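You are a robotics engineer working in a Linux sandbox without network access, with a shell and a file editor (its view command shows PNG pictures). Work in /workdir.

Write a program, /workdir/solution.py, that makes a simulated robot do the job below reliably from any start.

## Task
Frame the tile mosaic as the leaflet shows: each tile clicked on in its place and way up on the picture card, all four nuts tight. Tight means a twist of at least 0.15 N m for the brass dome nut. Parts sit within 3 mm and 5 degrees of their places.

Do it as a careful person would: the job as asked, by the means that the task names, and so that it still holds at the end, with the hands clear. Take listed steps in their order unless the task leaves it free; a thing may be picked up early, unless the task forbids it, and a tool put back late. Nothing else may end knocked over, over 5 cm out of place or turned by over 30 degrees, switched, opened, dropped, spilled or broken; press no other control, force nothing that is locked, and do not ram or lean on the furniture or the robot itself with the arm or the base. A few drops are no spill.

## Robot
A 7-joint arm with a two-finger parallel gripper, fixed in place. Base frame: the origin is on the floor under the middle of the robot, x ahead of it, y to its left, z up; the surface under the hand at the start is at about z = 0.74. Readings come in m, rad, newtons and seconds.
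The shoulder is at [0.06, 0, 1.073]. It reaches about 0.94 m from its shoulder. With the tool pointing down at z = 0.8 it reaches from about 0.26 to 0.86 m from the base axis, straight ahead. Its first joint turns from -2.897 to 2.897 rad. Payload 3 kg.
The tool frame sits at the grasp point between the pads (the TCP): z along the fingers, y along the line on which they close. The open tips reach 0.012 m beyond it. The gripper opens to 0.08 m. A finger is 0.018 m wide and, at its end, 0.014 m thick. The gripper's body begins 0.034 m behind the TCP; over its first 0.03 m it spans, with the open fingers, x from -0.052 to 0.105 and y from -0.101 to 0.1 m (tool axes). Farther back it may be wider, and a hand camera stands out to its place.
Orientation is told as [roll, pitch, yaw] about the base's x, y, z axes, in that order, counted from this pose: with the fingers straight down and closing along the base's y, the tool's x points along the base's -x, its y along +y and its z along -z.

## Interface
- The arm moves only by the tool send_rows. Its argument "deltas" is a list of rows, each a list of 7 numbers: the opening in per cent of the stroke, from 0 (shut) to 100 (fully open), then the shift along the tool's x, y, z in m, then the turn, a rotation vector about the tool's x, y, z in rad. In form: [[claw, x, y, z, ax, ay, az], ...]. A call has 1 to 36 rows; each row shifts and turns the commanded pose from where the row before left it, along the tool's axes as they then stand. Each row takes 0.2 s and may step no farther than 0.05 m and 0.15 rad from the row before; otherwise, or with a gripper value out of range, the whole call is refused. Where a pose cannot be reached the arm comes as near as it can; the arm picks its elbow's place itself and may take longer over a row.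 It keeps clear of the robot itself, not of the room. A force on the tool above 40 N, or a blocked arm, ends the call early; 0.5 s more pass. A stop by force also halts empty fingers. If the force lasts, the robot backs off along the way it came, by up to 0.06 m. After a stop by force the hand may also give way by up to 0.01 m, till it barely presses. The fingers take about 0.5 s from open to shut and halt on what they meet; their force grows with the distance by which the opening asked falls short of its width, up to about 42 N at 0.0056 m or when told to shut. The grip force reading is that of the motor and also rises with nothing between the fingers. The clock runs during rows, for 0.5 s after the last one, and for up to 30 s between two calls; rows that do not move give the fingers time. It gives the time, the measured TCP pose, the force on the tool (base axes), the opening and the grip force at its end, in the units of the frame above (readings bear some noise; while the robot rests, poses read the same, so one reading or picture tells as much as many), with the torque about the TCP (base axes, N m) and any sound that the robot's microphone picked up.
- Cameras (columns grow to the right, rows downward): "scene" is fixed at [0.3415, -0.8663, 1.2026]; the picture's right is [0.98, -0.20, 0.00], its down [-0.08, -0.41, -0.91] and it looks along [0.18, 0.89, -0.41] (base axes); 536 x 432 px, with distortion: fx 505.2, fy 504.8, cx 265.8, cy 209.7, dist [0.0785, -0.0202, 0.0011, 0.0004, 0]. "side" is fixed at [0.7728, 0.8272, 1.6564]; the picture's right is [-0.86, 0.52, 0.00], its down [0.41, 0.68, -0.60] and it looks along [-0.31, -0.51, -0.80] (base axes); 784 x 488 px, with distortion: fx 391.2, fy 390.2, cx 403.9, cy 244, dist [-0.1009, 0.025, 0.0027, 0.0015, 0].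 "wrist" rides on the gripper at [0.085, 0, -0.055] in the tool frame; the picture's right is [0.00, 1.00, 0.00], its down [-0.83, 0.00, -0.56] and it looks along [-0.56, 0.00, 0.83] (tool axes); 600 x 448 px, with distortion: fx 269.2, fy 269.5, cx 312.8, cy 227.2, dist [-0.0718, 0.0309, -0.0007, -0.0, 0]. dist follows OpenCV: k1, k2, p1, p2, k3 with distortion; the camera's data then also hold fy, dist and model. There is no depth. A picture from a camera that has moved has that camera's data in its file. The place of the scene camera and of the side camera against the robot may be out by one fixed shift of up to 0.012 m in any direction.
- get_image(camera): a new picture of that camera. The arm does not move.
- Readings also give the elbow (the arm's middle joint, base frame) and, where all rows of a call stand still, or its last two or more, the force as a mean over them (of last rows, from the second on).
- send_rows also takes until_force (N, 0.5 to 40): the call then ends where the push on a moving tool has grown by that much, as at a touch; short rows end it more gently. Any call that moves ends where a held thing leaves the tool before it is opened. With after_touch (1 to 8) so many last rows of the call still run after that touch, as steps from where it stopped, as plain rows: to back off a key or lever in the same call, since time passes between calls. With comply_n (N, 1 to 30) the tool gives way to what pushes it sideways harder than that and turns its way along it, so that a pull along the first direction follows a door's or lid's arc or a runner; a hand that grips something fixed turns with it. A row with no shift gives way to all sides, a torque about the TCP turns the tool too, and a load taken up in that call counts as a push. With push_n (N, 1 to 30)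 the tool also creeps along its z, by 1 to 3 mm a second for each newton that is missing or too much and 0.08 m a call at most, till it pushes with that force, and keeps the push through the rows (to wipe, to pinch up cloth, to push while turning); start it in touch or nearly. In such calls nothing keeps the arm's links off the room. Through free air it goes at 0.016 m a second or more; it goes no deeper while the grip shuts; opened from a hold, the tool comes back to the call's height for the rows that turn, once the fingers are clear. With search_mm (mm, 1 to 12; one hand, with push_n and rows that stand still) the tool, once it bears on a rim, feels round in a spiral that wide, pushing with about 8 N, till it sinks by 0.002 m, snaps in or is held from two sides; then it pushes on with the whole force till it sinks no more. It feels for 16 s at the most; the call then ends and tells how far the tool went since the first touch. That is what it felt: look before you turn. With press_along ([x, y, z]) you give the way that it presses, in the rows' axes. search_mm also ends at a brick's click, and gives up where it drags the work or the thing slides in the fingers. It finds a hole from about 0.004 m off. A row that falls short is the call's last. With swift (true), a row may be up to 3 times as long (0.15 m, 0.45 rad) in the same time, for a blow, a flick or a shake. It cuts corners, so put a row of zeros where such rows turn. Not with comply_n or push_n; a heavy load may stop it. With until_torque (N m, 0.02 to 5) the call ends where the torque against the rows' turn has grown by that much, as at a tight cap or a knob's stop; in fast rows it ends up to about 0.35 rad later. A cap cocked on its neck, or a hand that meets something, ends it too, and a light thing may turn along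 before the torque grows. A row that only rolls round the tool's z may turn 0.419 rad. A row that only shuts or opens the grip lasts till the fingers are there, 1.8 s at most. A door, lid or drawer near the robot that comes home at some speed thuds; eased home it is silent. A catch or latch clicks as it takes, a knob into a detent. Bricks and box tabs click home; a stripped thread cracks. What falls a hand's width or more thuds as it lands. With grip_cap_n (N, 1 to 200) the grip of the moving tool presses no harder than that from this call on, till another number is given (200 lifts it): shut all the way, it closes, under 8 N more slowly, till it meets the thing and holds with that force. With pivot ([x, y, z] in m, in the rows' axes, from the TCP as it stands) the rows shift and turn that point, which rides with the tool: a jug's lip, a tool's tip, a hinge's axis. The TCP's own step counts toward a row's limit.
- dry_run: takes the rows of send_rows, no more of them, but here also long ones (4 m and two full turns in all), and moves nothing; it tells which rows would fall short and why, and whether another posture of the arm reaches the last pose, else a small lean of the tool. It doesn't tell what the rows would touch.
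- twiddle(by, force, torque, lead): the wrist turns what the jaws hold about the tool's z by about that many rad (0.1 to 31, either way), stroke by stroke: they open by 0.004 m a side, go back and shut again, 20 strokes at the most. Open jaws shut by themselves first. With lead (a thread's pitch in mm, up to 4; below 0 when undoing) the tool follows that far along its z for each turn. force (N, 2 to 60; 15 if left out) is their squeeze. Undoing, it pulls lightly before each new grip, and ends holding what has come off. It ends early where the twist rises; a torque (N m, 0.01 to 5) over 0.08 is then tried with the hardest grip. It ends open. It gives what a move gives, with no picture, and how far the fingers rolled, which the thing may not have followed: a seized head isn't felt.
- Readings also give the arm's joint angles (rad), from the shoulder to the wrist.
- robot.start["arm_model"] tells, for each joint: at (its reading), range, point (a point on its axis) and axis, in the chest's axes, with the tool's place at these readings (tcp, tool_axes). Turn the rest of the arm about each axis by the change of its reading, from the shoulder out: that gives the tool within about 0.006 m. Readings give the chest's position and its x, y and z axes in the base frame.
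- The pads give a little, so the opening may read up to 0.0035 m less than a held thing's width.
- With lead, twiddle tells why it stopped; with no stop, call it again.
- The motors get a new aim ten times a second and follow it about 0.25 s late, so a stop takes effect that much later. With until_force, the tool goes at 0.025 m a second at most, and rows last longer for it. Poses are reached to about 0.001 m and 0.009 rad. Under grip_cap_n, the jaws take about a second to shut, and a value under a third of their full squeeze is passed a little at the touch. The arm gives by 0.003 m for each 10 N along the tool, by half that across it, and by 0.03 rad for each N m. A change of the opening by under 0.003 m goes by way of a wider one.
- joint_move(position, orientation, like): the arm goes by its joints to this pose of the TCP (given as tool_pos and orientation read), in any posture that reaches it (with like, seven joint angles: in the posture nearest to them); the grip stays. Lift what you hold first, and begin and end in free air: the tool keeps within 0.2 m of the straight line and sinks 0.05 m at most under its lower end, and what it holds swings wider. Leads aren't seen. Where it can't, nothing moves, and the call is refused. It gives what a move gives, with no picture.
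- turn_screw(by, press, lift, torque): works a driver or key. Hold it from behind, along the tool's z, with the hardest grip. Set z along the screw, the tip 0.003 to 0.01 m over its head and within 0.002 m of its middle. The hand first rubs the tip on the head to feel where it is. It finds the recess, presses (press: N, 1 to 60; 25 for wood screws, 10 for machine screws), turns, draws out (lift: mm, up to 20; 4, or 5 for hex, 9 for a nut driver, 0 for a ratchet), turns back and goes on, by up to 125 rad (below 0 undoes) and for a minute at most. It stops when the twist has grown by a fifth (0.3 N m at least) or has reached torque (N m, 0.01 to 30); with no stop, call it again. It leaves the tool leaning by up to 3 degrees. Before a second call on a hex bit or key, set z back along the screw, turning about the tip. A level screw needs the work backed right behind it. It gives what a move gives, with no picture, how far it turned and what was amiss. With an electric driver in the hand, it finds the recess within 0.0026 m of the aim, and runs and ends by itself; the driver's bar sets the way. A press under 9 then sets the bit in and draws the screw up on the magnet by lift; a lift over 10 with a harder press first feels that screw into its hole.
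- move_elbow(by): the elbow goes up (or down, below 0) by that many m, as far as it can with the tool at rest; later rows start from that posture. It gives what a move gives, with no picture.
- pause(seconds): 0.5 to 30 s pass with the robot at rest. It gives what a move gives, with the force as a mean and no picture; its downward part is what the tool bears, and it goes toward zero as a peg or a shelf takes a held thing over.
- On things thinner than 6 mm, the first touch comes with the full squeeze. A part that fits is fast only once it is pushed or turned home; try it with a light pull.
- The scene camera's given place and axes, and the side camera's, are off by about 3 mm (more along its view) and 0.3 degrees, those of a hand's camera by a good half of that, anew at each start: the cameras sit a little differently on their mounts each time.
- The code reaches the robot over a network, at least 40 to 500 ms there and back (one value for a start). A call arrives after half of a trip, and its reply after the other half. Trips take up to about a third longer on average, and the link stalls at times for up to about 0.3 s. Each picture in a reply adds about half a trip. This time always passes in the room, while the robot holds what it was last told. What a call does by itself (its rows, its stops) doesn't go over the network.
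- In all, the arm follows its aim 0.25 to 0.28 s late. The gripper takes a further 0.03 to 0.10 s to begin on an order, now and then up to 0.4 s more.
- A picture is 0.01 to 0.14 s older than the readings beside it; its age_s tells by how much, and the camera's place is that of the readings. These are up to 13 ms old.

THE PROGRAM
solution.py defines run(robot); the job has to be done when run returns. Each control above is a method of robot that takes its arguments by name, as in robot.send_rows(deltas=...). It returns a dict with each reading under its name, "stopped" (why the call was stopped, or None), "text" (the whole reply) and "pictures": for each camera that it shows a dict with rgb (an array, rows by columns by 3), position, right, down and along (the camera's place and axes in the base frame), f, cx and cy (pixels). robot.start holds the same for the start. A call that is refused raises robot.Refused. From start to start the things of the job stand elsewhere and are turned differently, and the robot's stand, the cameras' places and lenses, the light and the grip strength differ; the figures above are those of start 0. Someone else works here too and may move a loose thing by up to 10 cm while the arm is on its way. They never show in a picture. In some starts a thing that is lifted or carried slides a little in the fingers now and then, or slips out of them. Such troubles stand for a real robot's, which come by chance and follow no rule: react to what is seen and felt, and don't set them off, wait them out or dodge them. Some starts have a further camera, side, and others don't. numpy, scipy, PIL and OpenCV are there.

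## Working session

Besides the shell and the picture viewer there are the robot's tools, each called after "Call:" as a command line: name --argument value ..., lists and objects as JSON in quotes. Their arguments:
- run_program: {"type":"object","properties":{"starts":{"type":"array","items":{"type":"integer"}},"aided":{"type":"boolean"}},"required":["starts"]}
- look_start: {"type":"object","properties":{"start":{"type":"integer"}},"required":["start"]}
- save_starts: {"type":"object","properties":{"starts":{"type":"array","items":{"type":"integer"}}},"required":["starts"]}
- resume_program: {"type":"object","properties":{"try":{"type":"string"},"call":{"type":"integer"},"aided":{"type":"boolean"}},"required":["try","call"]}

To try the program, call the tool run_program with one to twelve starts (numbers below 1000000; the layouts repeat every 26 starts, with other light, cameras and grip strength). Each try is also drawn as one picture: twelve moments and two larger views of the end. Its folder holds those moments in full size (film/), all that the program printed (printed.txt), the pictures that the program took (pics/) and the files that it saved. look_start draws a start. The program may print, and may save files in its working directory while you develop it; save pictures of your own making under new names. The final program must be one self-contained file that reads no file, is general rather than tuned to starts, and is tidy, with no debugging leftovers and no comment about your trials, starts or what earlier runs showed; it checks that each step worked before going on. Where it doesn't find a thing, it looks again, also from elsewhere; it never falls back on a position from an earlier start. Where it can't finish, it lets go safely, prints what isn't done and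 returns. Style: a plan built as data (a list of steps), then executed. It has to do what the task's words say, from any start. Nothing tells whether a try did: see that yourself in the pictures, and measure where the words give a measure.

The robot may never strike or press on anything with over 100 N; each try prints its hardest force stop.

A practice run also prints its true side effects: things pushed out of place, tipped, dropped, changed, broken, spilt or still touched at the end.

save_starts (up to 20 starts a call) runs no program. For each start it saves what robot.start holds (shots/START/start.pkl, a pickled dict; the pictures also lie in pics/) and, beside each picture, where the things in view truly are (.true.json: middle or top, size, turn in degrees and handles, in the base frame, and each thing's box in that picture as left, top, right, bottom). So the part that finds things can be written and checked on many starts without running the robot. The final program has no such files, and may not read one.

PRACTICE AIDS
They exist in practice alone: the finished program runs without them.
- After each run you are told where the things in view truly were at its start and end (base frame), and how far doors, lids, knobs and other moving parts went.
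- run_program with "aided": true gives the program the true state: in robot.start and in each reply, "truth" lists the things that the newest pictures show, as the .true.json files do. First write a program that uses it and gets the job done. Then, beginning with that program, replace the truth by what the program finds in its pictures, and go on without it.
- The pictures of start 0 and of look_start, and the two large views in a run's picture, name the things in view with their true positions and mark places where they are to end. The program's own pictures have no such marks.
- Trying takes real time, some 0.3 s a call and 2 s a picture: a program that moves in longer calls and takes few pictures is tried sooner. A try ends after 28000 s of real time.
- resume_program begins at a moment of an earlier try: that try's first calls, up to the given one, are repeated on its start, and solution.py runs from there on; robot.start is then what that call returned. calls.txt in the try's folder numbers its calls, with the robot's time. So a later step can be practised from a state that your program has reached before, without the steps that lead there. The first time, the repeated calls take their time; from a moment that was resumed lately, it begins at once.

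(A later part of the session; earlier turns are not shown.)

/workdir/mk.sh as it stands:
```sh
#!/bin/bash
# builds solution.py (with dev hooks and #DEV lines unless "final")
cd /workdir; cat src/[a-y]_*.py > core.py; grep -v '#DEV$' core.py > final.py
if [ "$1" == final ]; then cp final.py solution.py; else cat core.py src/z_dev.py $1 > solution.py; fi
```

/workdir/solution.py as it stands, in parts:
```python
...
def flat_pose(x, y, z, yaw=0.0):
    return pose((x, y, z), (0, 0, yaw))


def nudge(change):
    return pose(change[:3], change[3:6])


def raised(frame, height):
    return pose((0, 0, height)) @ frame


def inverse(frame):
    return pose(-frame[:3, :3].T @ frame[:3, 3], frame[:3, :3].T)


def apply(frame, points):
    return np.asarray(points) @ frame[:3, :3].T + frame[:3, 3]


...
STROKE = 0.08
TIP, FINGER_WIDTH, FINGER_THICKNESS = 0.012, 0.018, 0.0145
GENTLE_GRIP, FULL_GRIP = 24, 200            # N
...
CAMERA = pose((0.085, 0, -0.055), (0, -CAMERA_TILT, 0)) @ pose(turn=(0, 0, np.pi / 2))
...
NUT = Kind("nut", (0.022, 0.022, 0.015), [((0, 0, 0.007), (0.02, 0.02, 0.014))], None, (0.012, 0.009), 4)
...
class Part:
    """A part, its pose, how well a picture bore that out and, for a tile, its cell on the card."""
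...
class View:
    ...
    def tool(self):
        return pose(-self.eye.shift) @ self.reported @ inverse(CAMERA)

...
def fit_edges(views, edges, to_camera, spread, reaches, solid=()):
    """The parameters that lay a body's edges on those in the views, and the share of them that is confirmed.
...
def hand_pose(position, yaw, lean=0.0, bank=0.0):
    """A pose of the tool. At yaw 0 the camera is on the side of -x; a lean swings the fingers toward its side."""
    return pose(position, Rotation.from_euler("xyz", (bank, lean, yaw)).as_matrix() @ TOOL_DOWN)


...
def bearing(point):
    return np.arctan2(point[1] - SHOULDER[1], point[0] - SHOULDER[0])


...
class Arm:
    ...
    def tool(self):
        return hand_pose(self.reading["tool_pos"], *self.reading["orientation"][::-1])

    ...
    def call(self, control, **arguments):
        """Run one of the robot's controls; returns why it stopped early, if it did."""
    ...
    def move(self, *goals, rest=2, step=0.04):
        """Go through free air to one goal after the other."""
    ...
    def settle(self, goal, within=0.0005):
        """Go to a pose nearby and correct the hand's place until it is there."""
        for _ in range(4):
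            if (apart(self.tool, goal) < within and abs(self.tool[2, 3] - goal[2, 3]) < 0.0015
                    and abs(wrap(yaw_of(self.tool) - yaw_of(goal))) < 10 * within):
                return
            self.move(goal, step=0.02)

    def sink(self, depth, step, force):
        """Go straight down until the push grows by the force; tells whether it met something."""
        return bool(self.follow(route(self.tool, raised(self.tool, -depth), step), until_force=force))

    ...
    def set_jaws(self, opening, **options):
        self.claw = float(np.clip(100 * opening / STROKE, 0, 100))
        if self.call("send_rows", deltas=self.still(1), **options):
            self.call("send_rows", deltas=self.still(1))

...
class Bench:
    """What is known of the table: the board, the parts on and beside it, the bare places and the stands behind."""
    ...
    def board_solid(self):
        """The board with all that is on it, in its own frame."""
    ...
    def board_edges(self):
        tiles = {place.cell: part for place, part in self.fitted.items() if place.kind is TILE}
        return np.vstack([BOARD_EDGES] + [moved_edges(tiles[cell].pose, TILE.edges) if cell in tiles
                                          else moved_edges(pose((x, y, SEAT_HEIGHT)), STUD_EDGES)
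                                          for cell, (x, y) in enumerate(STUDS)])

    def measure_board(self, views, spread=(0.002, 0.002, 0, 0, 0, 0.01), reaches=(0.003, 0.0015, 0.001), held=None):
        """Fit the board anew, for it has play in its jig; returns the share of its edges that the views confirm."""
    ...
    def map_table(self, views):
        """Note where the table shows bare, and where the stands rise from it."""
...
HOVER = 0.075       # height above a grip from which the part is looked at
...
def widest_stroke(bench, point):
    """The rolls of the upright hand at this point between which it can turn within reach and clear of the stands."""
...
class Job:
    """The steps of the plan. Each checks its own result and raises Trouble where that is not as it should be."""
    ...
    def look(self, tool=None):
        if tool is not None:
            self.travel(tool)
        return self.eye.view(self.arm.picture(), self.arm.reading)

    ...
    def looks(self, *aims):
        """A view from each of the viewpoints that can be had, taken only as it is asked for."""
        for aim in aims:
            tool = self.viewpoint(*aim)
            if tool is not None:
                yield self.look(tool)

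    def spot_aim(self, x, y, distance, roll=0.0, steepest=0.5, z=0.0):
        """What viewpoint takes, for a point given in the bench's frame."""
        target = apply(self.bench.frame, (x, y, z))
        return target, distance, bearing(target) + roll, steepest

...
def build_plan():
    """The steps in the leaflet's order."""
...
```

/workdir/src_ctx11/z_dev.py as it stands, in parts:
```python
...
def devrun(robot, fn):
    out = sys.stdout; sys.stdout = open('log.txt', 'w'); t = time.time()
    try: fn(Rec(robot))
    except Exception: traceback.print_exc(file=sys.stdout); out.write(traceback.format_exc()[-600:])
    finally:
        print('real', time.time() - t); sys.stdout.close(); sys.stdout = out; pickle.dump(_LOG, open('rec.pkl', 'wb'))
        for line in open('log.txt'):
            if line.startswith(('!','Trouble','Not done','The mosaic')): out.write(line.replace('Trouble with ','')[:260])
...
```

```bash
cd /workdir && cat src/d_arm.py; cat t60.py
```

```text
# ---------------------------------------------------------------- the arm

class Trouble(Exception):
    """Something went wrong that a fresh attempt may mend."""


def hand_pose(position, yaw, lean=0.0, bank=0.0):
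    """A pose of the tool. At yaw 0 the camera is on the side of -x; a lean swings the fingers toward its side."""
    return pose(position, Rotation.from_euler("xyz", (bank, lean, yaw)).as_matrix() @ TOOL_DOWN)


def hand_angles(tool):
    """Yaw, lean and bank of a pose of the tool."""
    return Rotation.from_matrix(tool[:3, :3] @ TOOL_DOWN).as_euler("xyz")[::-1].copy()


def bearing(point):
    return np.arctan2(point[1] - SHOULDER[1], point[0] - SHOULDER[0])


def unwound(roll):
    middle = np.mean(ROLL_RANGE)
    return middle + wrap(roll - middle)


def roll_of(tool):
    return unwound(hand_angles(tool)[0] - bearing(tool[:3, 3]))


def stretch(tool):
    """The distance from the shoulder to the wrist."""
    x, y, z = apply(inverse(tool), SHOULDER) + (0, 0, WRIST_BACK)
    return np.hypot(z, np.hypot(x, y) - WRIST_ASIDE)


def reach_left(tool):
    """How much of the arm's length the pose leaves to spare; below 0 also where the wrist cannot turn that far."""
    x, y, _ = apply(inverse(tool), SHOULDER)
    outward = tool[:2, 2] @ unit(tool[:2, 3] - SHOULDER[:2])
    if outward > 0.68 or not ROLL_RANGE[0] + 0.15 < unwound(np.arctan2(y, x)) < ROLL_RANGE[1] - 0.15:
        return -1.0
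    return min(ARM_LENGTH - stretch(tool), stretch(tool) - ARM_FOLDED)


def in_reach(tool, spare=0.007):
    return reach_left(tool) > spare


def route(start, goal, step=0.04):
    """Poses along the straight line to the goal, bent to stay within reach; the wrist rolls the way its range allows."""
    first, last = (np.r_[end[:3, 3], roll_of(end), hand_angles(end)[1:]] for end in (start, goal))
    count = max(np.linalg.norm(last[:3] - first[:3]) / step, np.linalg.norm(last[3:] - first[3:]) / 0.12)
    states = np.linspace(first, last, int(count) + 2)
    out = states[:, :2] - SHOULDER[:2]
    ranges = np.linalg.norm(out, axis=1, keepdims=True)
    states[:, :2] = SHOULDER[:2] + unit(out) * np.maximum(ranges, min(0.38, ranges[0, 0], ranges[-1, 0]))
    poses = [hand_pose(state[:3], state[3] + bearing(state), *state[4:]) for state in states[1:]]
    longest = max(ARM_LENGTH - 0.015, stretch(start), stretch(goal))
    return [pose((*(-1.1 * max(stretch(tool) - longest, 0) * way), 0)) @ tool for tool, way in zip(poses, unit(out[1:]))]


class Arm:
    """Motions of the hand. Each is planned from the pose last read, which takes up what the joints' friction left."""

    def __init__(self, robot):
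        self.robot = robot
        self.reading = robot.start
        self.claw = 100.0
        self.load = None    # the opening at which the jaws hold a part
        self.clicks = 0     # tiles heard to click on, less those heard to spring off

    @property
    def tool(self):
        return hand_pose(self.reading["tool_pos"], *self.reading["orientation"][::-1])

    @property
    def width(self):
        return self.reading["width"]

    def listen(self, reply):
        heard = str(reply.get("heard"))
        self.clicks += heard.count("snap") - heard.count("pop")
        return reply

    def call(self, control, **arguments):
        """Run one of the robot's controls; returns why it stopped early, if it did."""
        try:
            self.reading = self.listen(getattr(self.robot, control)(**arguments))
        except self.robot.Refused as refusal:
            raise Trouble(f"the robot refused a move ({refusal})") from None
        if self.load and abs(self.width - self.load) > 0.004:
            self.load = None
            raise Trouble("the part has slipped from the jaws")
        return self.reading["stopped"]

    def still(self, count):
        return [[self.claw, 0, 0, 0, 0, 0, 0]] * count

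    def follow(self, poses, rest=0, **options):
        """Pass through the poses, then rest for some rows; returns why it stopped early, if it did."""
        rows = []
        for here, there in zip([self.tool, *poses], poses):
            change = inverse(here) @ there
            count = int(max(np.linalg.norm(change[:3, 3]) / 0.048, np.linalg.norm(turn_of(change)) / 0.145)) + 1
            shift, turn = change[:3, 3] / count, turn_of(change) / count
            rows += [[self.claw, *(shift @ pose(turn=k * turn)[:3, :3]).tolist(), *turn.tolist()] for k in range(count)]
        rows += self.still(rest)
        for first in range(0, len(rows), 36):
            stopped = self.call("send_rows", deltas=rows[first:first + 36], **options)
            if stopped:
                return stopped
        return None

    def move(self, *goals, rest=2, step=0.04):
        """Go through free air to one goal after the other."""
        poses = []
        for start, goal in zip([self.tool, *goals], goals):
            poses += poses[-1:] + route(start, goal, step)
        stopped = self.follow(poses, rest)
        miss = inverse(self.tool) @ goals[-1]
        if stopped or np.linalg.norm(miss[:3, 3]) > 0.012 or np.linalg.norm(turn_of(miss)) > 0.06:
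            raise Trouble(f"the arm fell short ({stopped or 'out of reach'})")

    def unwind(self):
        """Near its own axis the shoulder may swing round; if it has, go high up and take the plain posture again."""
        if abs(self.reading["joint angles"][2]) < 1.6:
            return
        angle, roll = bearing(self.tool[:3, 3]), np.clip(roll_of(self.tool), -1.0, 2.5)
        high = hand_pose(SHOULDER + (0.48 * np.cos(angle), 0.48 * np.sin(angle), 0.06), angle + roll)
        self.follow(route(self.tool, raised(self.tool, 0.05)) + route(raised(self.tool, 0.05), high))
        self.call("joint_move", position=high[:3, 3].tolist(), orientation=hand_angles(high)[::-1].tolist(),
                  like=[float(angle), 0.0, 0.0, 1.8, 0.0, 1.3, float(-roll)])

    def settle(self, goal, within=0.0005):
        """Go to a pose nearby and correct the hand's place until it is there."""
        for _ in range(4):
            if (apart(self.tool, goal) < within and abs(self.tool[2, 3] - goal[2, 3]) < 0.0015
                    and abs(wrap(yaw_of(self.tool) - yaw_of(goal))) < 10 * within):
                return
            self.move(goal, step=0.02)

    def sink(self, depth, step, force):
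        """Go straight down until the push grows by the force; tells whether it met something."""
        return bool(self.follow(route(self.tool, raised(self.tool, -depth), step), until_force=force))

    def rise(self, height, step=0.01):
        self.move(raised(self.tool, height), rest=0, step=step)

    def roll(self, angle, step, **options):
        """Turn about the tool's axis, following the thread; returns why it stopped early, if it did."""
        count = int(abs(angle) / step) + 1
        row = [self.claw, 0, 0, float(THREAD_PITCH * angle / (2 * np.pi * count)), 0, 0, float(angle / count)]
        return self.call("send_rows", deltas=[row] * count, **options)

    def set_jaws(self, opening, **options):
        self.claw = float(np.clip(100 * opening / STROKE, 0, 100))
        if self.call("send_rows", deltas=self.still(1), **options):
            self.call("send_rows", deltas=self.still(1))

    def grip(self, force):
        self.set_jaws(0, grip_cap_n=force)

    def picture(self):
        return self.listen(self.robot.get_image(camera="wrist"))["pictures"]["wrist"]


import pickle,glob,re,sys,numpy as np
rows=[]
for d in sorted(sum((glob.glob('runs/'+g) for g in sys.argv[1:]),[])):
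    try: L=pickle.load(open(d+'/rec.pkl','rb')); log=open(d+'/log.txt').read()
    except Exception: continue
    steps=[(m.group(1),int(m.group(2))) for m in re.finditer(r'^STEP (.*) (\d+)$',log,re.M)]+[('end',len(L))]
    per={}
    for (w,a),(_,b) in zip(steps,steps[1:]):
        if not w.startswith('tighten'): continue
        for i in range(a+1,min(b+1,len(L))):
            k,arg,r=L[i]
            if 'until_torque' in arg:
                j=i-1
                while 'joint angles' not in L[j][2]: j-=1
                ang=abs(r['joint angles'][6]-L[j][2]['joint angles'][6])
                per.setdefault(w,[]).append((arg['until_torque'],ang,bool(r['stopped']) and r['stopped'],r['moment'][2]))
    for w,s in per.items():
        out=[];acc=0;last=None
        for t,a,st,m in s:
            if last is not None and t!=last and acc: out.append(f'{last}:{acc:.1f}-'); acc=0
            acc+=a; last=t
            if st: out.append(f'{t}:{acc:.1f}'+('S' if 'torque' in st else 'F')); acc=0
        if acc: out.append(f'{last}:{acc:.1f}-')
        rows.append((d[5:],w[12:],sum(a for _,a,_,_ in s),out))
import collections
pat=collections.Counter(' '.join(re.sub(r':[\d.]+','',o) for o in r[3]) for r in rows)
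print(len(rows)); [print(v,k) for k,v in pat.most_common()]
print('total turn pct',np.percentile([r[2] for r in rows],[0,5,25,50,75,95,100]))
for r in rows:
    k=' '.join(re.sub(r':[\d.]+','',o) for o in r[3])
    if k!='0.1S 0.2S 0.3S' or r[2]<33 or float(r[3][1][4:-1])>2 or float(r[3][2][4:-1])>.8: print(r[0],r[1],round(r[2],1),*r[3])
```

```bash
cd /workdir && wc -l runs/050_start259/calls.txt && tail -3 runs/050_start259/calls.txt; for s in 256 257 258 259 260 261 262 263 264 265 266 267; do echo -n "$s: "; ls runs/050_start$s/pics | grep png | sed 's/_wrist.png//' | sort -n | tail -34 | awk 'NR>1{d=$1-p; if(d>14) printf "%d ", d} {p=$1}'; echo; done; sed -n 1,60p src/e_bench.py; grep -n "def widest_stroke" -A16 src/f_grasp.py; grep -n "GRIP\b" src/a_base.py src/f_grasp.py
```

```text
1169 runs/050_start259/calls.txt
1167 2357.0 s get_image
1168 2359.8 s send_rows
1169 2360.1 s get_image
256: 70 78 65 65 45 61 31 29 
257: 67 70 69 77 31 36 31 32 
258: 71 72 69 65 44 30 32 29 
259: 77 79 78 121 80 45 56 51 43 
260: 65 73 66 70 29 31 32 30 
261: 71 72 71 72 38 37 38 36 
262: 65 69 71 70 31 30 30 36 
263: 80 70 77 83 42 40 40 61 
264: 67 143 68 64 29 29 30 29 
265: 65 70 66 66 29 30 33 36 
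266: 69 70 71 68 31 38 31 31 
267: 64 69 70 68 46 39 32 30 
# ---------------------------------------------------------------- the work place

class Bench:
    """What is known of the table: the board, the parts on and beside it, the bare places and the stands behind."""
    XS, YS = span(0.72, CELL), span(0.4, CELL)
    STAND_SLOPE, STAND_HEIGHT = 0.44, 0.29

    def __init__(self, board):
        self.frame = flat_pose(*board[:3, 3], yaw_of(board))    # stays as it is; its y points away from the robot
        self.board = board
        self.fitted = {}                                        # place -> part, in the board's frame
        self.loose = []
        self.misses = []                                        # poses of the tool at which a part could not be taken
        self.doubted = []                                       # spots at which a part was seen but could not be had
        self.matcher = None
        self.bare = np.zeros((len(self.YS), len(self.XS)), bool)
        self.table = self.bare.copy()
        self.stand_foot = np.full(len(self.XS), 0.125)

    def board_solid(self):
        """The board with all that is on it, in its own frame."""
        blocks = [BOARD_BLOCK]
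        blocks += [((x, y, top / 2), (side, side, top)) for x, y in STUDS
                   for side, top in ((STUD_SIDE, STUD_TOP), (PLINTH_SIDE, SEAT_HEIGHT))]
        blocks += [((x, y, BOLT_TOP / 2), (0.006, 0.006, BOLT_TOP)) for x, y in BOLTS]
        return ([(pose(centre), np.array(size) / 2) for centre, size in blocks]
                + [block for part in self.fitted.values() for block in part.solid()])

    def solid(self, *left_out):
        """All that a finger might meet, but for the table, the stands and the loose parts that are left out."""
        return ([(self.frame @ pose(centre), np.array(size) / 2) for centre, size in CLEATS]
                + [(self.board @ frame, half) for frame, half in self.board_solid()]
                + [block for part in self.loose if part not in left_out for block in part.solid()])

    def parts(self):
        return [part.moved(self.board) for part in self.fitted.values()] + self.loose

    def board_edges(self):
        tiles = {place.cell: part for place, part in self.fitted.items() if place.kind is TILE}
        return np.vstack([BOARD_EDGES] + [moved_edges(tiles[cell].pose, TILE.edges) if cell in tiles
                                          else moved_edges(pose((x, y, SEAT_HEIGHT)), STUD_EDGES)
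                                          for cell, (x, y) in enumerate(STUDS)])

    def measure_board(self, views, spread=(0.002, 0.002, 0, 0, 0, 0.01), reaches=(0.003, 0.0015, 0.001), held=None):
        """Fit the board anew, for it has play in its jig; returns the share of its edges that the views confirm."""
        solid = self.board_solid() + (held.moved(inverse(self.board)).solid() if held else [])
        change, support = fit_edges(views, self.board_edges(), lambda x, view: inverse(view.camera) @ self.board @ nudge(x),
                                    spread, reaches, solid)
        if support > 0.4:
            self.board = self.board @ nudge(change)
        return support

    def stand_clearance(self, points):
        """How far the points stay in front of the leaflet and the card, which lean away from the board."""
        x, y, z = apply(inverse(self.frame), points).T
        gap = np.interp(x, self.XS, self.stand_foot) + self.STAND_SLOPE * z - y
        return np.maximum(gap, z - self.STAND_HEIGHT).min()

    def resample(self, view, height):
        """The view laid on a level raster: colours, tints against the table's, and what is in sight."""
287:def widest_stroke(bench, point):
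288-    """The rolls of the upright hand at this point between which it can turn within reach and clear of the stands."""
289-    rolls = np.arange(ROLL_RANGE[0] + 0.3, ROLL_RANGE[1] - 0.3, 0.05)
290-    tools = [hand_pose(point, bearing(point) + roll) for roll in rolls]
291-    clearance = np.array([bench.stand_clearance(apply(tool, HAND)) if in_reach(tool) else -1 for tool in tools])
292-    free = clearance >= min(0.008, np.sort(clearance)[-16])
293-    runs = np.split(np.flatnonzero(free), np.flatnonzero(np.diff(np.flatnonzero(free)) > 1) + 1)
294-    return rolls[max(runs, key=len)[[0, -1]]]
295-
296-
297-def easiest_press(bench, point, hand):
298-    """The upright pose at this point, within reach and clear of the stands, that the hand has to roll least for."""
299-    tools = [hand_pose(point, yaw) for yaw in yaw_of(bench.frame) + np.arange(8) * np.pi / 4]
300-    return min(tools, key=lambda tool: 0.1 * abs(roll_of(tool) - roll_of(hand)) + shortfall(reach_left(tool), 0.02)
301-               + shortfall(bench.stand_clearance(apply(tool, HAND)), 0.025))
302-
303-
src/a_base.py:91:GENTLE_GRIP, FULL_GRIP = 24, 200            # N
```

```bash
cd /workdir && cat > ex30.py <<'F'
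def true_nut(job, axis):
    r=job.arm.robot.get_image(camera='wrist')
    c=[t for t in r.get('truth',[]) if 'nut' in t['name'] and np.hypot(t['centre'][0]-axis[0],t['centre'][1]-axis[1])<.02]
    return c[0]['yaw'] if c else np.nan
def fn(robot):
    job=Job(robot); arm=job.arm; plan=build_plan()
    b=job.bench=Bench(flat_pose(.5755,.151,.74,-np.pi/2))
    places=list(dict.fromkeys(s.place for s in plan if s.place))
    b.fitted={p:Part(p.kind,p.seat,cell=p.cell) for p in places}
    views=list(job.looks(job.spot_aim(0,-.02,.24,np.pi,.35),job.spot_aim(0,-.02,.26,np.pi/2,.1),job.spot_aim(0,-.02,.24,0,.1),job.spot_aim(0,0,.3,0,-.4),job.spot_aim(0,-.02,.28,-1.3,-.3)))
    board=b.board
    ch,sup=fit_edges(views,b.board_edges(),lambda x,v: inverse(v.tool@CAMERA@nudge(x[6:]))@board@nudge(x),[.004]*3+[.0003,.0003,.01]+[.002]*3+[.004]*3,(.005,.003,.002,.0015,.001,.001),b.board_solid())
    print('! cal',sup,ch); job.eye.mount=CAMERA@nudge(ch[6:]); b.board=board@nudge(ch); b.map_table(views)
    for place in [p for p in places if p.kind is NUT]:
        grip=apply(place.seat,(0,0,TIP+.003)); axis=apply(b.board,grip); low,high=widest_stroke(b,axis)
        arm.claw=100*(NUT.size[1]+.008)/STROKE; off=min(1.6,high-low)
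        b.measure_board([job.look(raised(hand_pose(axis,bearing(axis)+high-off),HOVER))]); axis=apply(b.board,grip)
        st=dict(last=true_nut(job,axis),total=0)
        def yaw():
            y=true_nut(job,axis); st['total']+=(st['last']-y+180)%360-180; st['last']=y; return st['total']
        arm.settle(raised(hand_pose(axis,bearing(axis)+high-off),.024),within=.001); arm.sink(arm.tool[2,3]-axis[2],.003,6)
        arm.settle(hand_pose(axis,bearing(axis)+high-off),within=.001); m0=arm.reading['moment'][2]
        arm.grip(GENTLE_GRIP); arm.grip(FULL_GRIP); out=[f"grip {arm.reading['grip_force']} m0 {m0} undo"]
        for k in range(10):
            arm.call('send_rows',deltas=[[0,0,0,0,0,0,-.08]]); m=arm.reading['moment'][2]; out.append(f'{yaw():.0f}:{m:.2f}')
        print('!',place.name,*out); out=[]
        for k in range(22):
            arm.call('send_rows',deltas=[[0,0,0,0,0,0,.06]]); m=arm.reading['moment'][2]; out.append(f'{yaw():.0f}:{m:.2f}')
        print('!  redo',*out)
        arm.set_jaws(NUT.size[1]+.008); arm.move(raised(arm.tool,HOVER),rest=3,step=.02)
def run(robot): devrun(robot,fn)
F
./mk.sh ex30.py && python3 -c "import solution"
```

```text
(no output)
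```

Call:
resume_program --try "050_start259" --call 1169 --aided true

```text
start 259: the program ran to its end; ended at 2635 s after 309 calls; force stops 0; side effects: none; picture: runs/051_start259/film.png
truly, at the start (base frame, m): long frame rail middle [0.342, 0.182, 0.75], turned 97.0 degrees; short frame rail middle [0.629, 0.43, 0.75], turned 141.0 degrees; long frame rail middle [0.442, 0.209, 0.75], turned -89.0 degrees; short frame rail middle [0.584, -0.147, 0.75], turned 0.0 degrees; brass dome nut middle [0.499, 0.386, 0.747], turned 145.0 degrees; brass dome nut middle [0.401, 0.681, 0.747], turned -137.0 degrees; brass dome nut middle [0.377, -0.074, 0.747], turned 57.0 degrees; brass dome nut middle [0.351, -0.222, 0.747], turned -141.0 degrees; red poured tile middle [0.447, -0.26, 0.746], turned 74.0 degrees; orange poured tile middle [0.616, 0.56, 0.746], turned -58.0 degrees; yellow poured tile middle [0.541, -0.261, 0.746], turned 74.0 degrees; green poured tile middle [0.488, 0.641, 0.746], turned 1.0 degrees; teal poured tile middle [0.59, 0.658, 0.746], turned 86.0 degrees; purple poured tile middle [0.485, -0.093, 0.746], turned -6.0 degrees; pink poured tile middle [0.418, 0.495, 0.746], turned -3.0 degrees; white poured tile middle [0.379, -0.366, 0.746], turned 79.0 degrees
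truly, at the end (base frame, m): long frame rail middle [0.661, 0.151, 0.762], turned 90.0 degrees; short frame rail middle [0.576, 0.335, 0.762], turned 180.0 degrees; long frame rail middle [0.491, 0.151, 0.762], turned -90.0 degrees; short frame rail middle [0.576, -0.033, 0.762], turned 0.0 degrees; brass dome nut middle [0.491, 0.335, 0.779], turned 109.0 degrees; brass dome nut middle [0.661, 0.335, 0.779], turned 174.0 degrees; brass dome nut middle [0.661, -0.033, 0.779], turned 33.0 degrees; brass dome nut middle [0.491, -0.033, 0.779], turned -118.0 degrees; red poured tile middle [0.609, 0.283, 0.764], turned -90.0 degrees; orange poured tile middle [0.609, 0.217, 0.764], turned -89.0 degrees; yellow poured tile middle [0.609, 0.151, 0.764], turned -90.0 degrees; green poured tile middle [0.609, 0.085, 0.764], turned -90.0 degrees; teal poured tile middle [0.609, 0.019, 0.764], turned -90.0 degrees; purple poured tile middle [0.543, 0.283, 0.764], turned -90.0 degrees; pink poured tile middle [0.543, 0.217, 0.764], turned -90.0 degrees; white poured tile middle [0.543, 0.151, 0.764], turned -89.0 degrees
! cal 0.8549396513187304 [ 0.      0.0004 -0.0003  0.0002 -0.     -0.0026 -0.      0.      0.004   0.001  -0.003   0.0025]
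! the bottom left nut grip 22.5 m0 0.02 undo 0:-0.04 0:-0.03 0:0.02 0:-0.10 0:-0.19 -1:-0.11 -1:-0.09 -1:-0.06 -1:0.02 -1:-0.03
!  redo -1:0.17 -1:0.17 -1:0.13 -1:0.11 -1:0.05 -1:0.02 -1:-0.03 -1:0.00 -1:0.15 0:0.18 0:0.13 0:0.09 0:0.05 -1:0.05 -1:0.07 -1:-0.09 -1:0.08 -1:0.17 -1:0.15 -1:0.11 -1:0.14 -1:0.09
! the top right nut grip 22.7 m0 0.01 undo 0:-0.02 0:-0.02 0:-0.14 0:-0.12 0:-0.17 0:-0.08 0:-0.07 0:-0.04 0:-0.08 -1:-0.14
!  redo -1:0.17 -1:0.09 0:0.15 0:0.16 0:0.07 0:0.08 0:0.04 0:0.05 0:0.02 0:0.06 0:0.20 0:0.19 0:0.13 0:0.12 0:-0.02 0:0.02 0:-0.06 0:0.09 0:0.15 0:0.25 0:0.16 0:0.12
! the bottom right nut grip 23.0 m0 -0.04 undo 0:-0.05 0:0.04 0:-0.17 0:-0.18 -1:-0.12 -1:-0.11 -1:-0.04 -1:0.04 -1:-0.03 -1:-0.16
!  redo -1:0.18 -1:0.15 -1:0.16 -1:0.09 -1:0.14 -1:0.08 -1:0.05 -1:0.00 -1:0.04 0:0.16 0:0.18 0:0.12 0:0.05 0:0.02 0:0.07 0:0.08 0:-0.02 0:0.07 0:0.17 0:0.23 0:0.08 0:0.13
! the top left nut grip 23.1 m0 -0.01 undo 0:-0.22 0:-0.12 0:-0.13 0:-0.07 0:-0.08 0:0.00 -1:-0.11 -1:-0.19 -1:-0.13 -1:-0.09
!  redo -1:0.06 -1:0.08 -1:0.00 -1:0.07 -1:0.18 -1:0.15 -1:0.17 -1:0.12 -1:0.09 -1:0.08 -1:0.01 -1:-0.01 -1:0.12 -1:0.19 0:0.20 0:0.09 0:0.10 0:0.09 0:0.03 0:0.02 0:-0.02 0:0.12
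```

```bash
cd /workdir && ./mk.sh final && cmp solution.py solution_050.py && cmp solution.py runs/050_start267/solution.py && echo "same as the validated file"
python3 -c "import solution; print(solution.run)"; grep -n "open(\|pickle\|truth\|DEV\|time.sleep\|imread\|np.load" solution.py; echo "--- prints"; grep -n "print(" solution.py; echo "--- comments on trials?"; grep -n -i "#.*\(trial\|\bstart [0-9]\|\brun [0-9]\|earlier\|layout\|todo\|debug\)" solution.py; head -22 solution.py; echo; cat runs/050_start*/printed.txt | sed 's/.*": //' | sort | uniq -c; grep -l slipped runs/050_start*/printed.txt | wc -l
```

```text
same as the validated file
<function run at 0x7fc4484b1120>
--- prints
208:    def footprint(self, margin=0.0):
1028:            core = part.moved(pose((0, 0, 0.006))).footprint(-0.008)
1035:                under[self.cells(found.footprint())] = 1
1041:        around = flat.moved(pose((0, 0, 0.006))).footprint()
1059:        under = part.footprint(0.01)
1065:        around = part.moved(pose((0, 0, 0.006))).footprint(margin)
1164:        close = [other for other in others if distance_to(other.solid(), guess.footprint()).min() < 0.04]
1355:               else part.pose @ pose((0, 0, part.kind.size[2] / 2))).footprint(-0.004)
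1414:    spots = sorted(part.moved(pose((0, 0, part.kind.size[2]))).footprint(-0.008),
1454:    load = np.vstack([HAND, held.footprint()]) if held else HAND
2056:        print(f"Trouble with \"{step.what}\": {trouble}.")
2070:    print("Not done: " + "; ".join(step.what for step in left) if left else "The mosaic is framed.")
--- comments on trials?
"""Frame the tile mosaic: click the tiles on as the picture card shows, lay the rails, tighten the nuts.

All seeing is done with the wrist camera. Things are spotted in top-down resamplings of its pictures and then
measured by fitting their edges. Poses are 4 x 4 matrices; a part's origin is the middle of its underside.
"""
import contextlib
import itertools
from dataclasses import dataclass

import cv2
import numpy as np
from scipy.optimize import linear_sum_assignment
from scipy.spatial.transform import Rotation


# ---------------------------------------------------------------- geometry

def pose(position=(0, 0, 0), turn=(0, 0, 0)):
    """Pose from a position and a rotation vector or matrix."""
    result = np.eye(4)
    result[:3, :3] = turn if np.ndim(turn) == 2 else Rotation.from_rotvec(turn).as_matrix()
    result[:3, 3] = position

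     12 The mosaic is framed.
      2 a finger met something beside the tile.
      3 the jaws shut to 0.000 m, not on the tile.
      1 the long rail does not lie as it did.
      1 the nut does not come tight.
     15 the part has slipped from the jaws.
7
```

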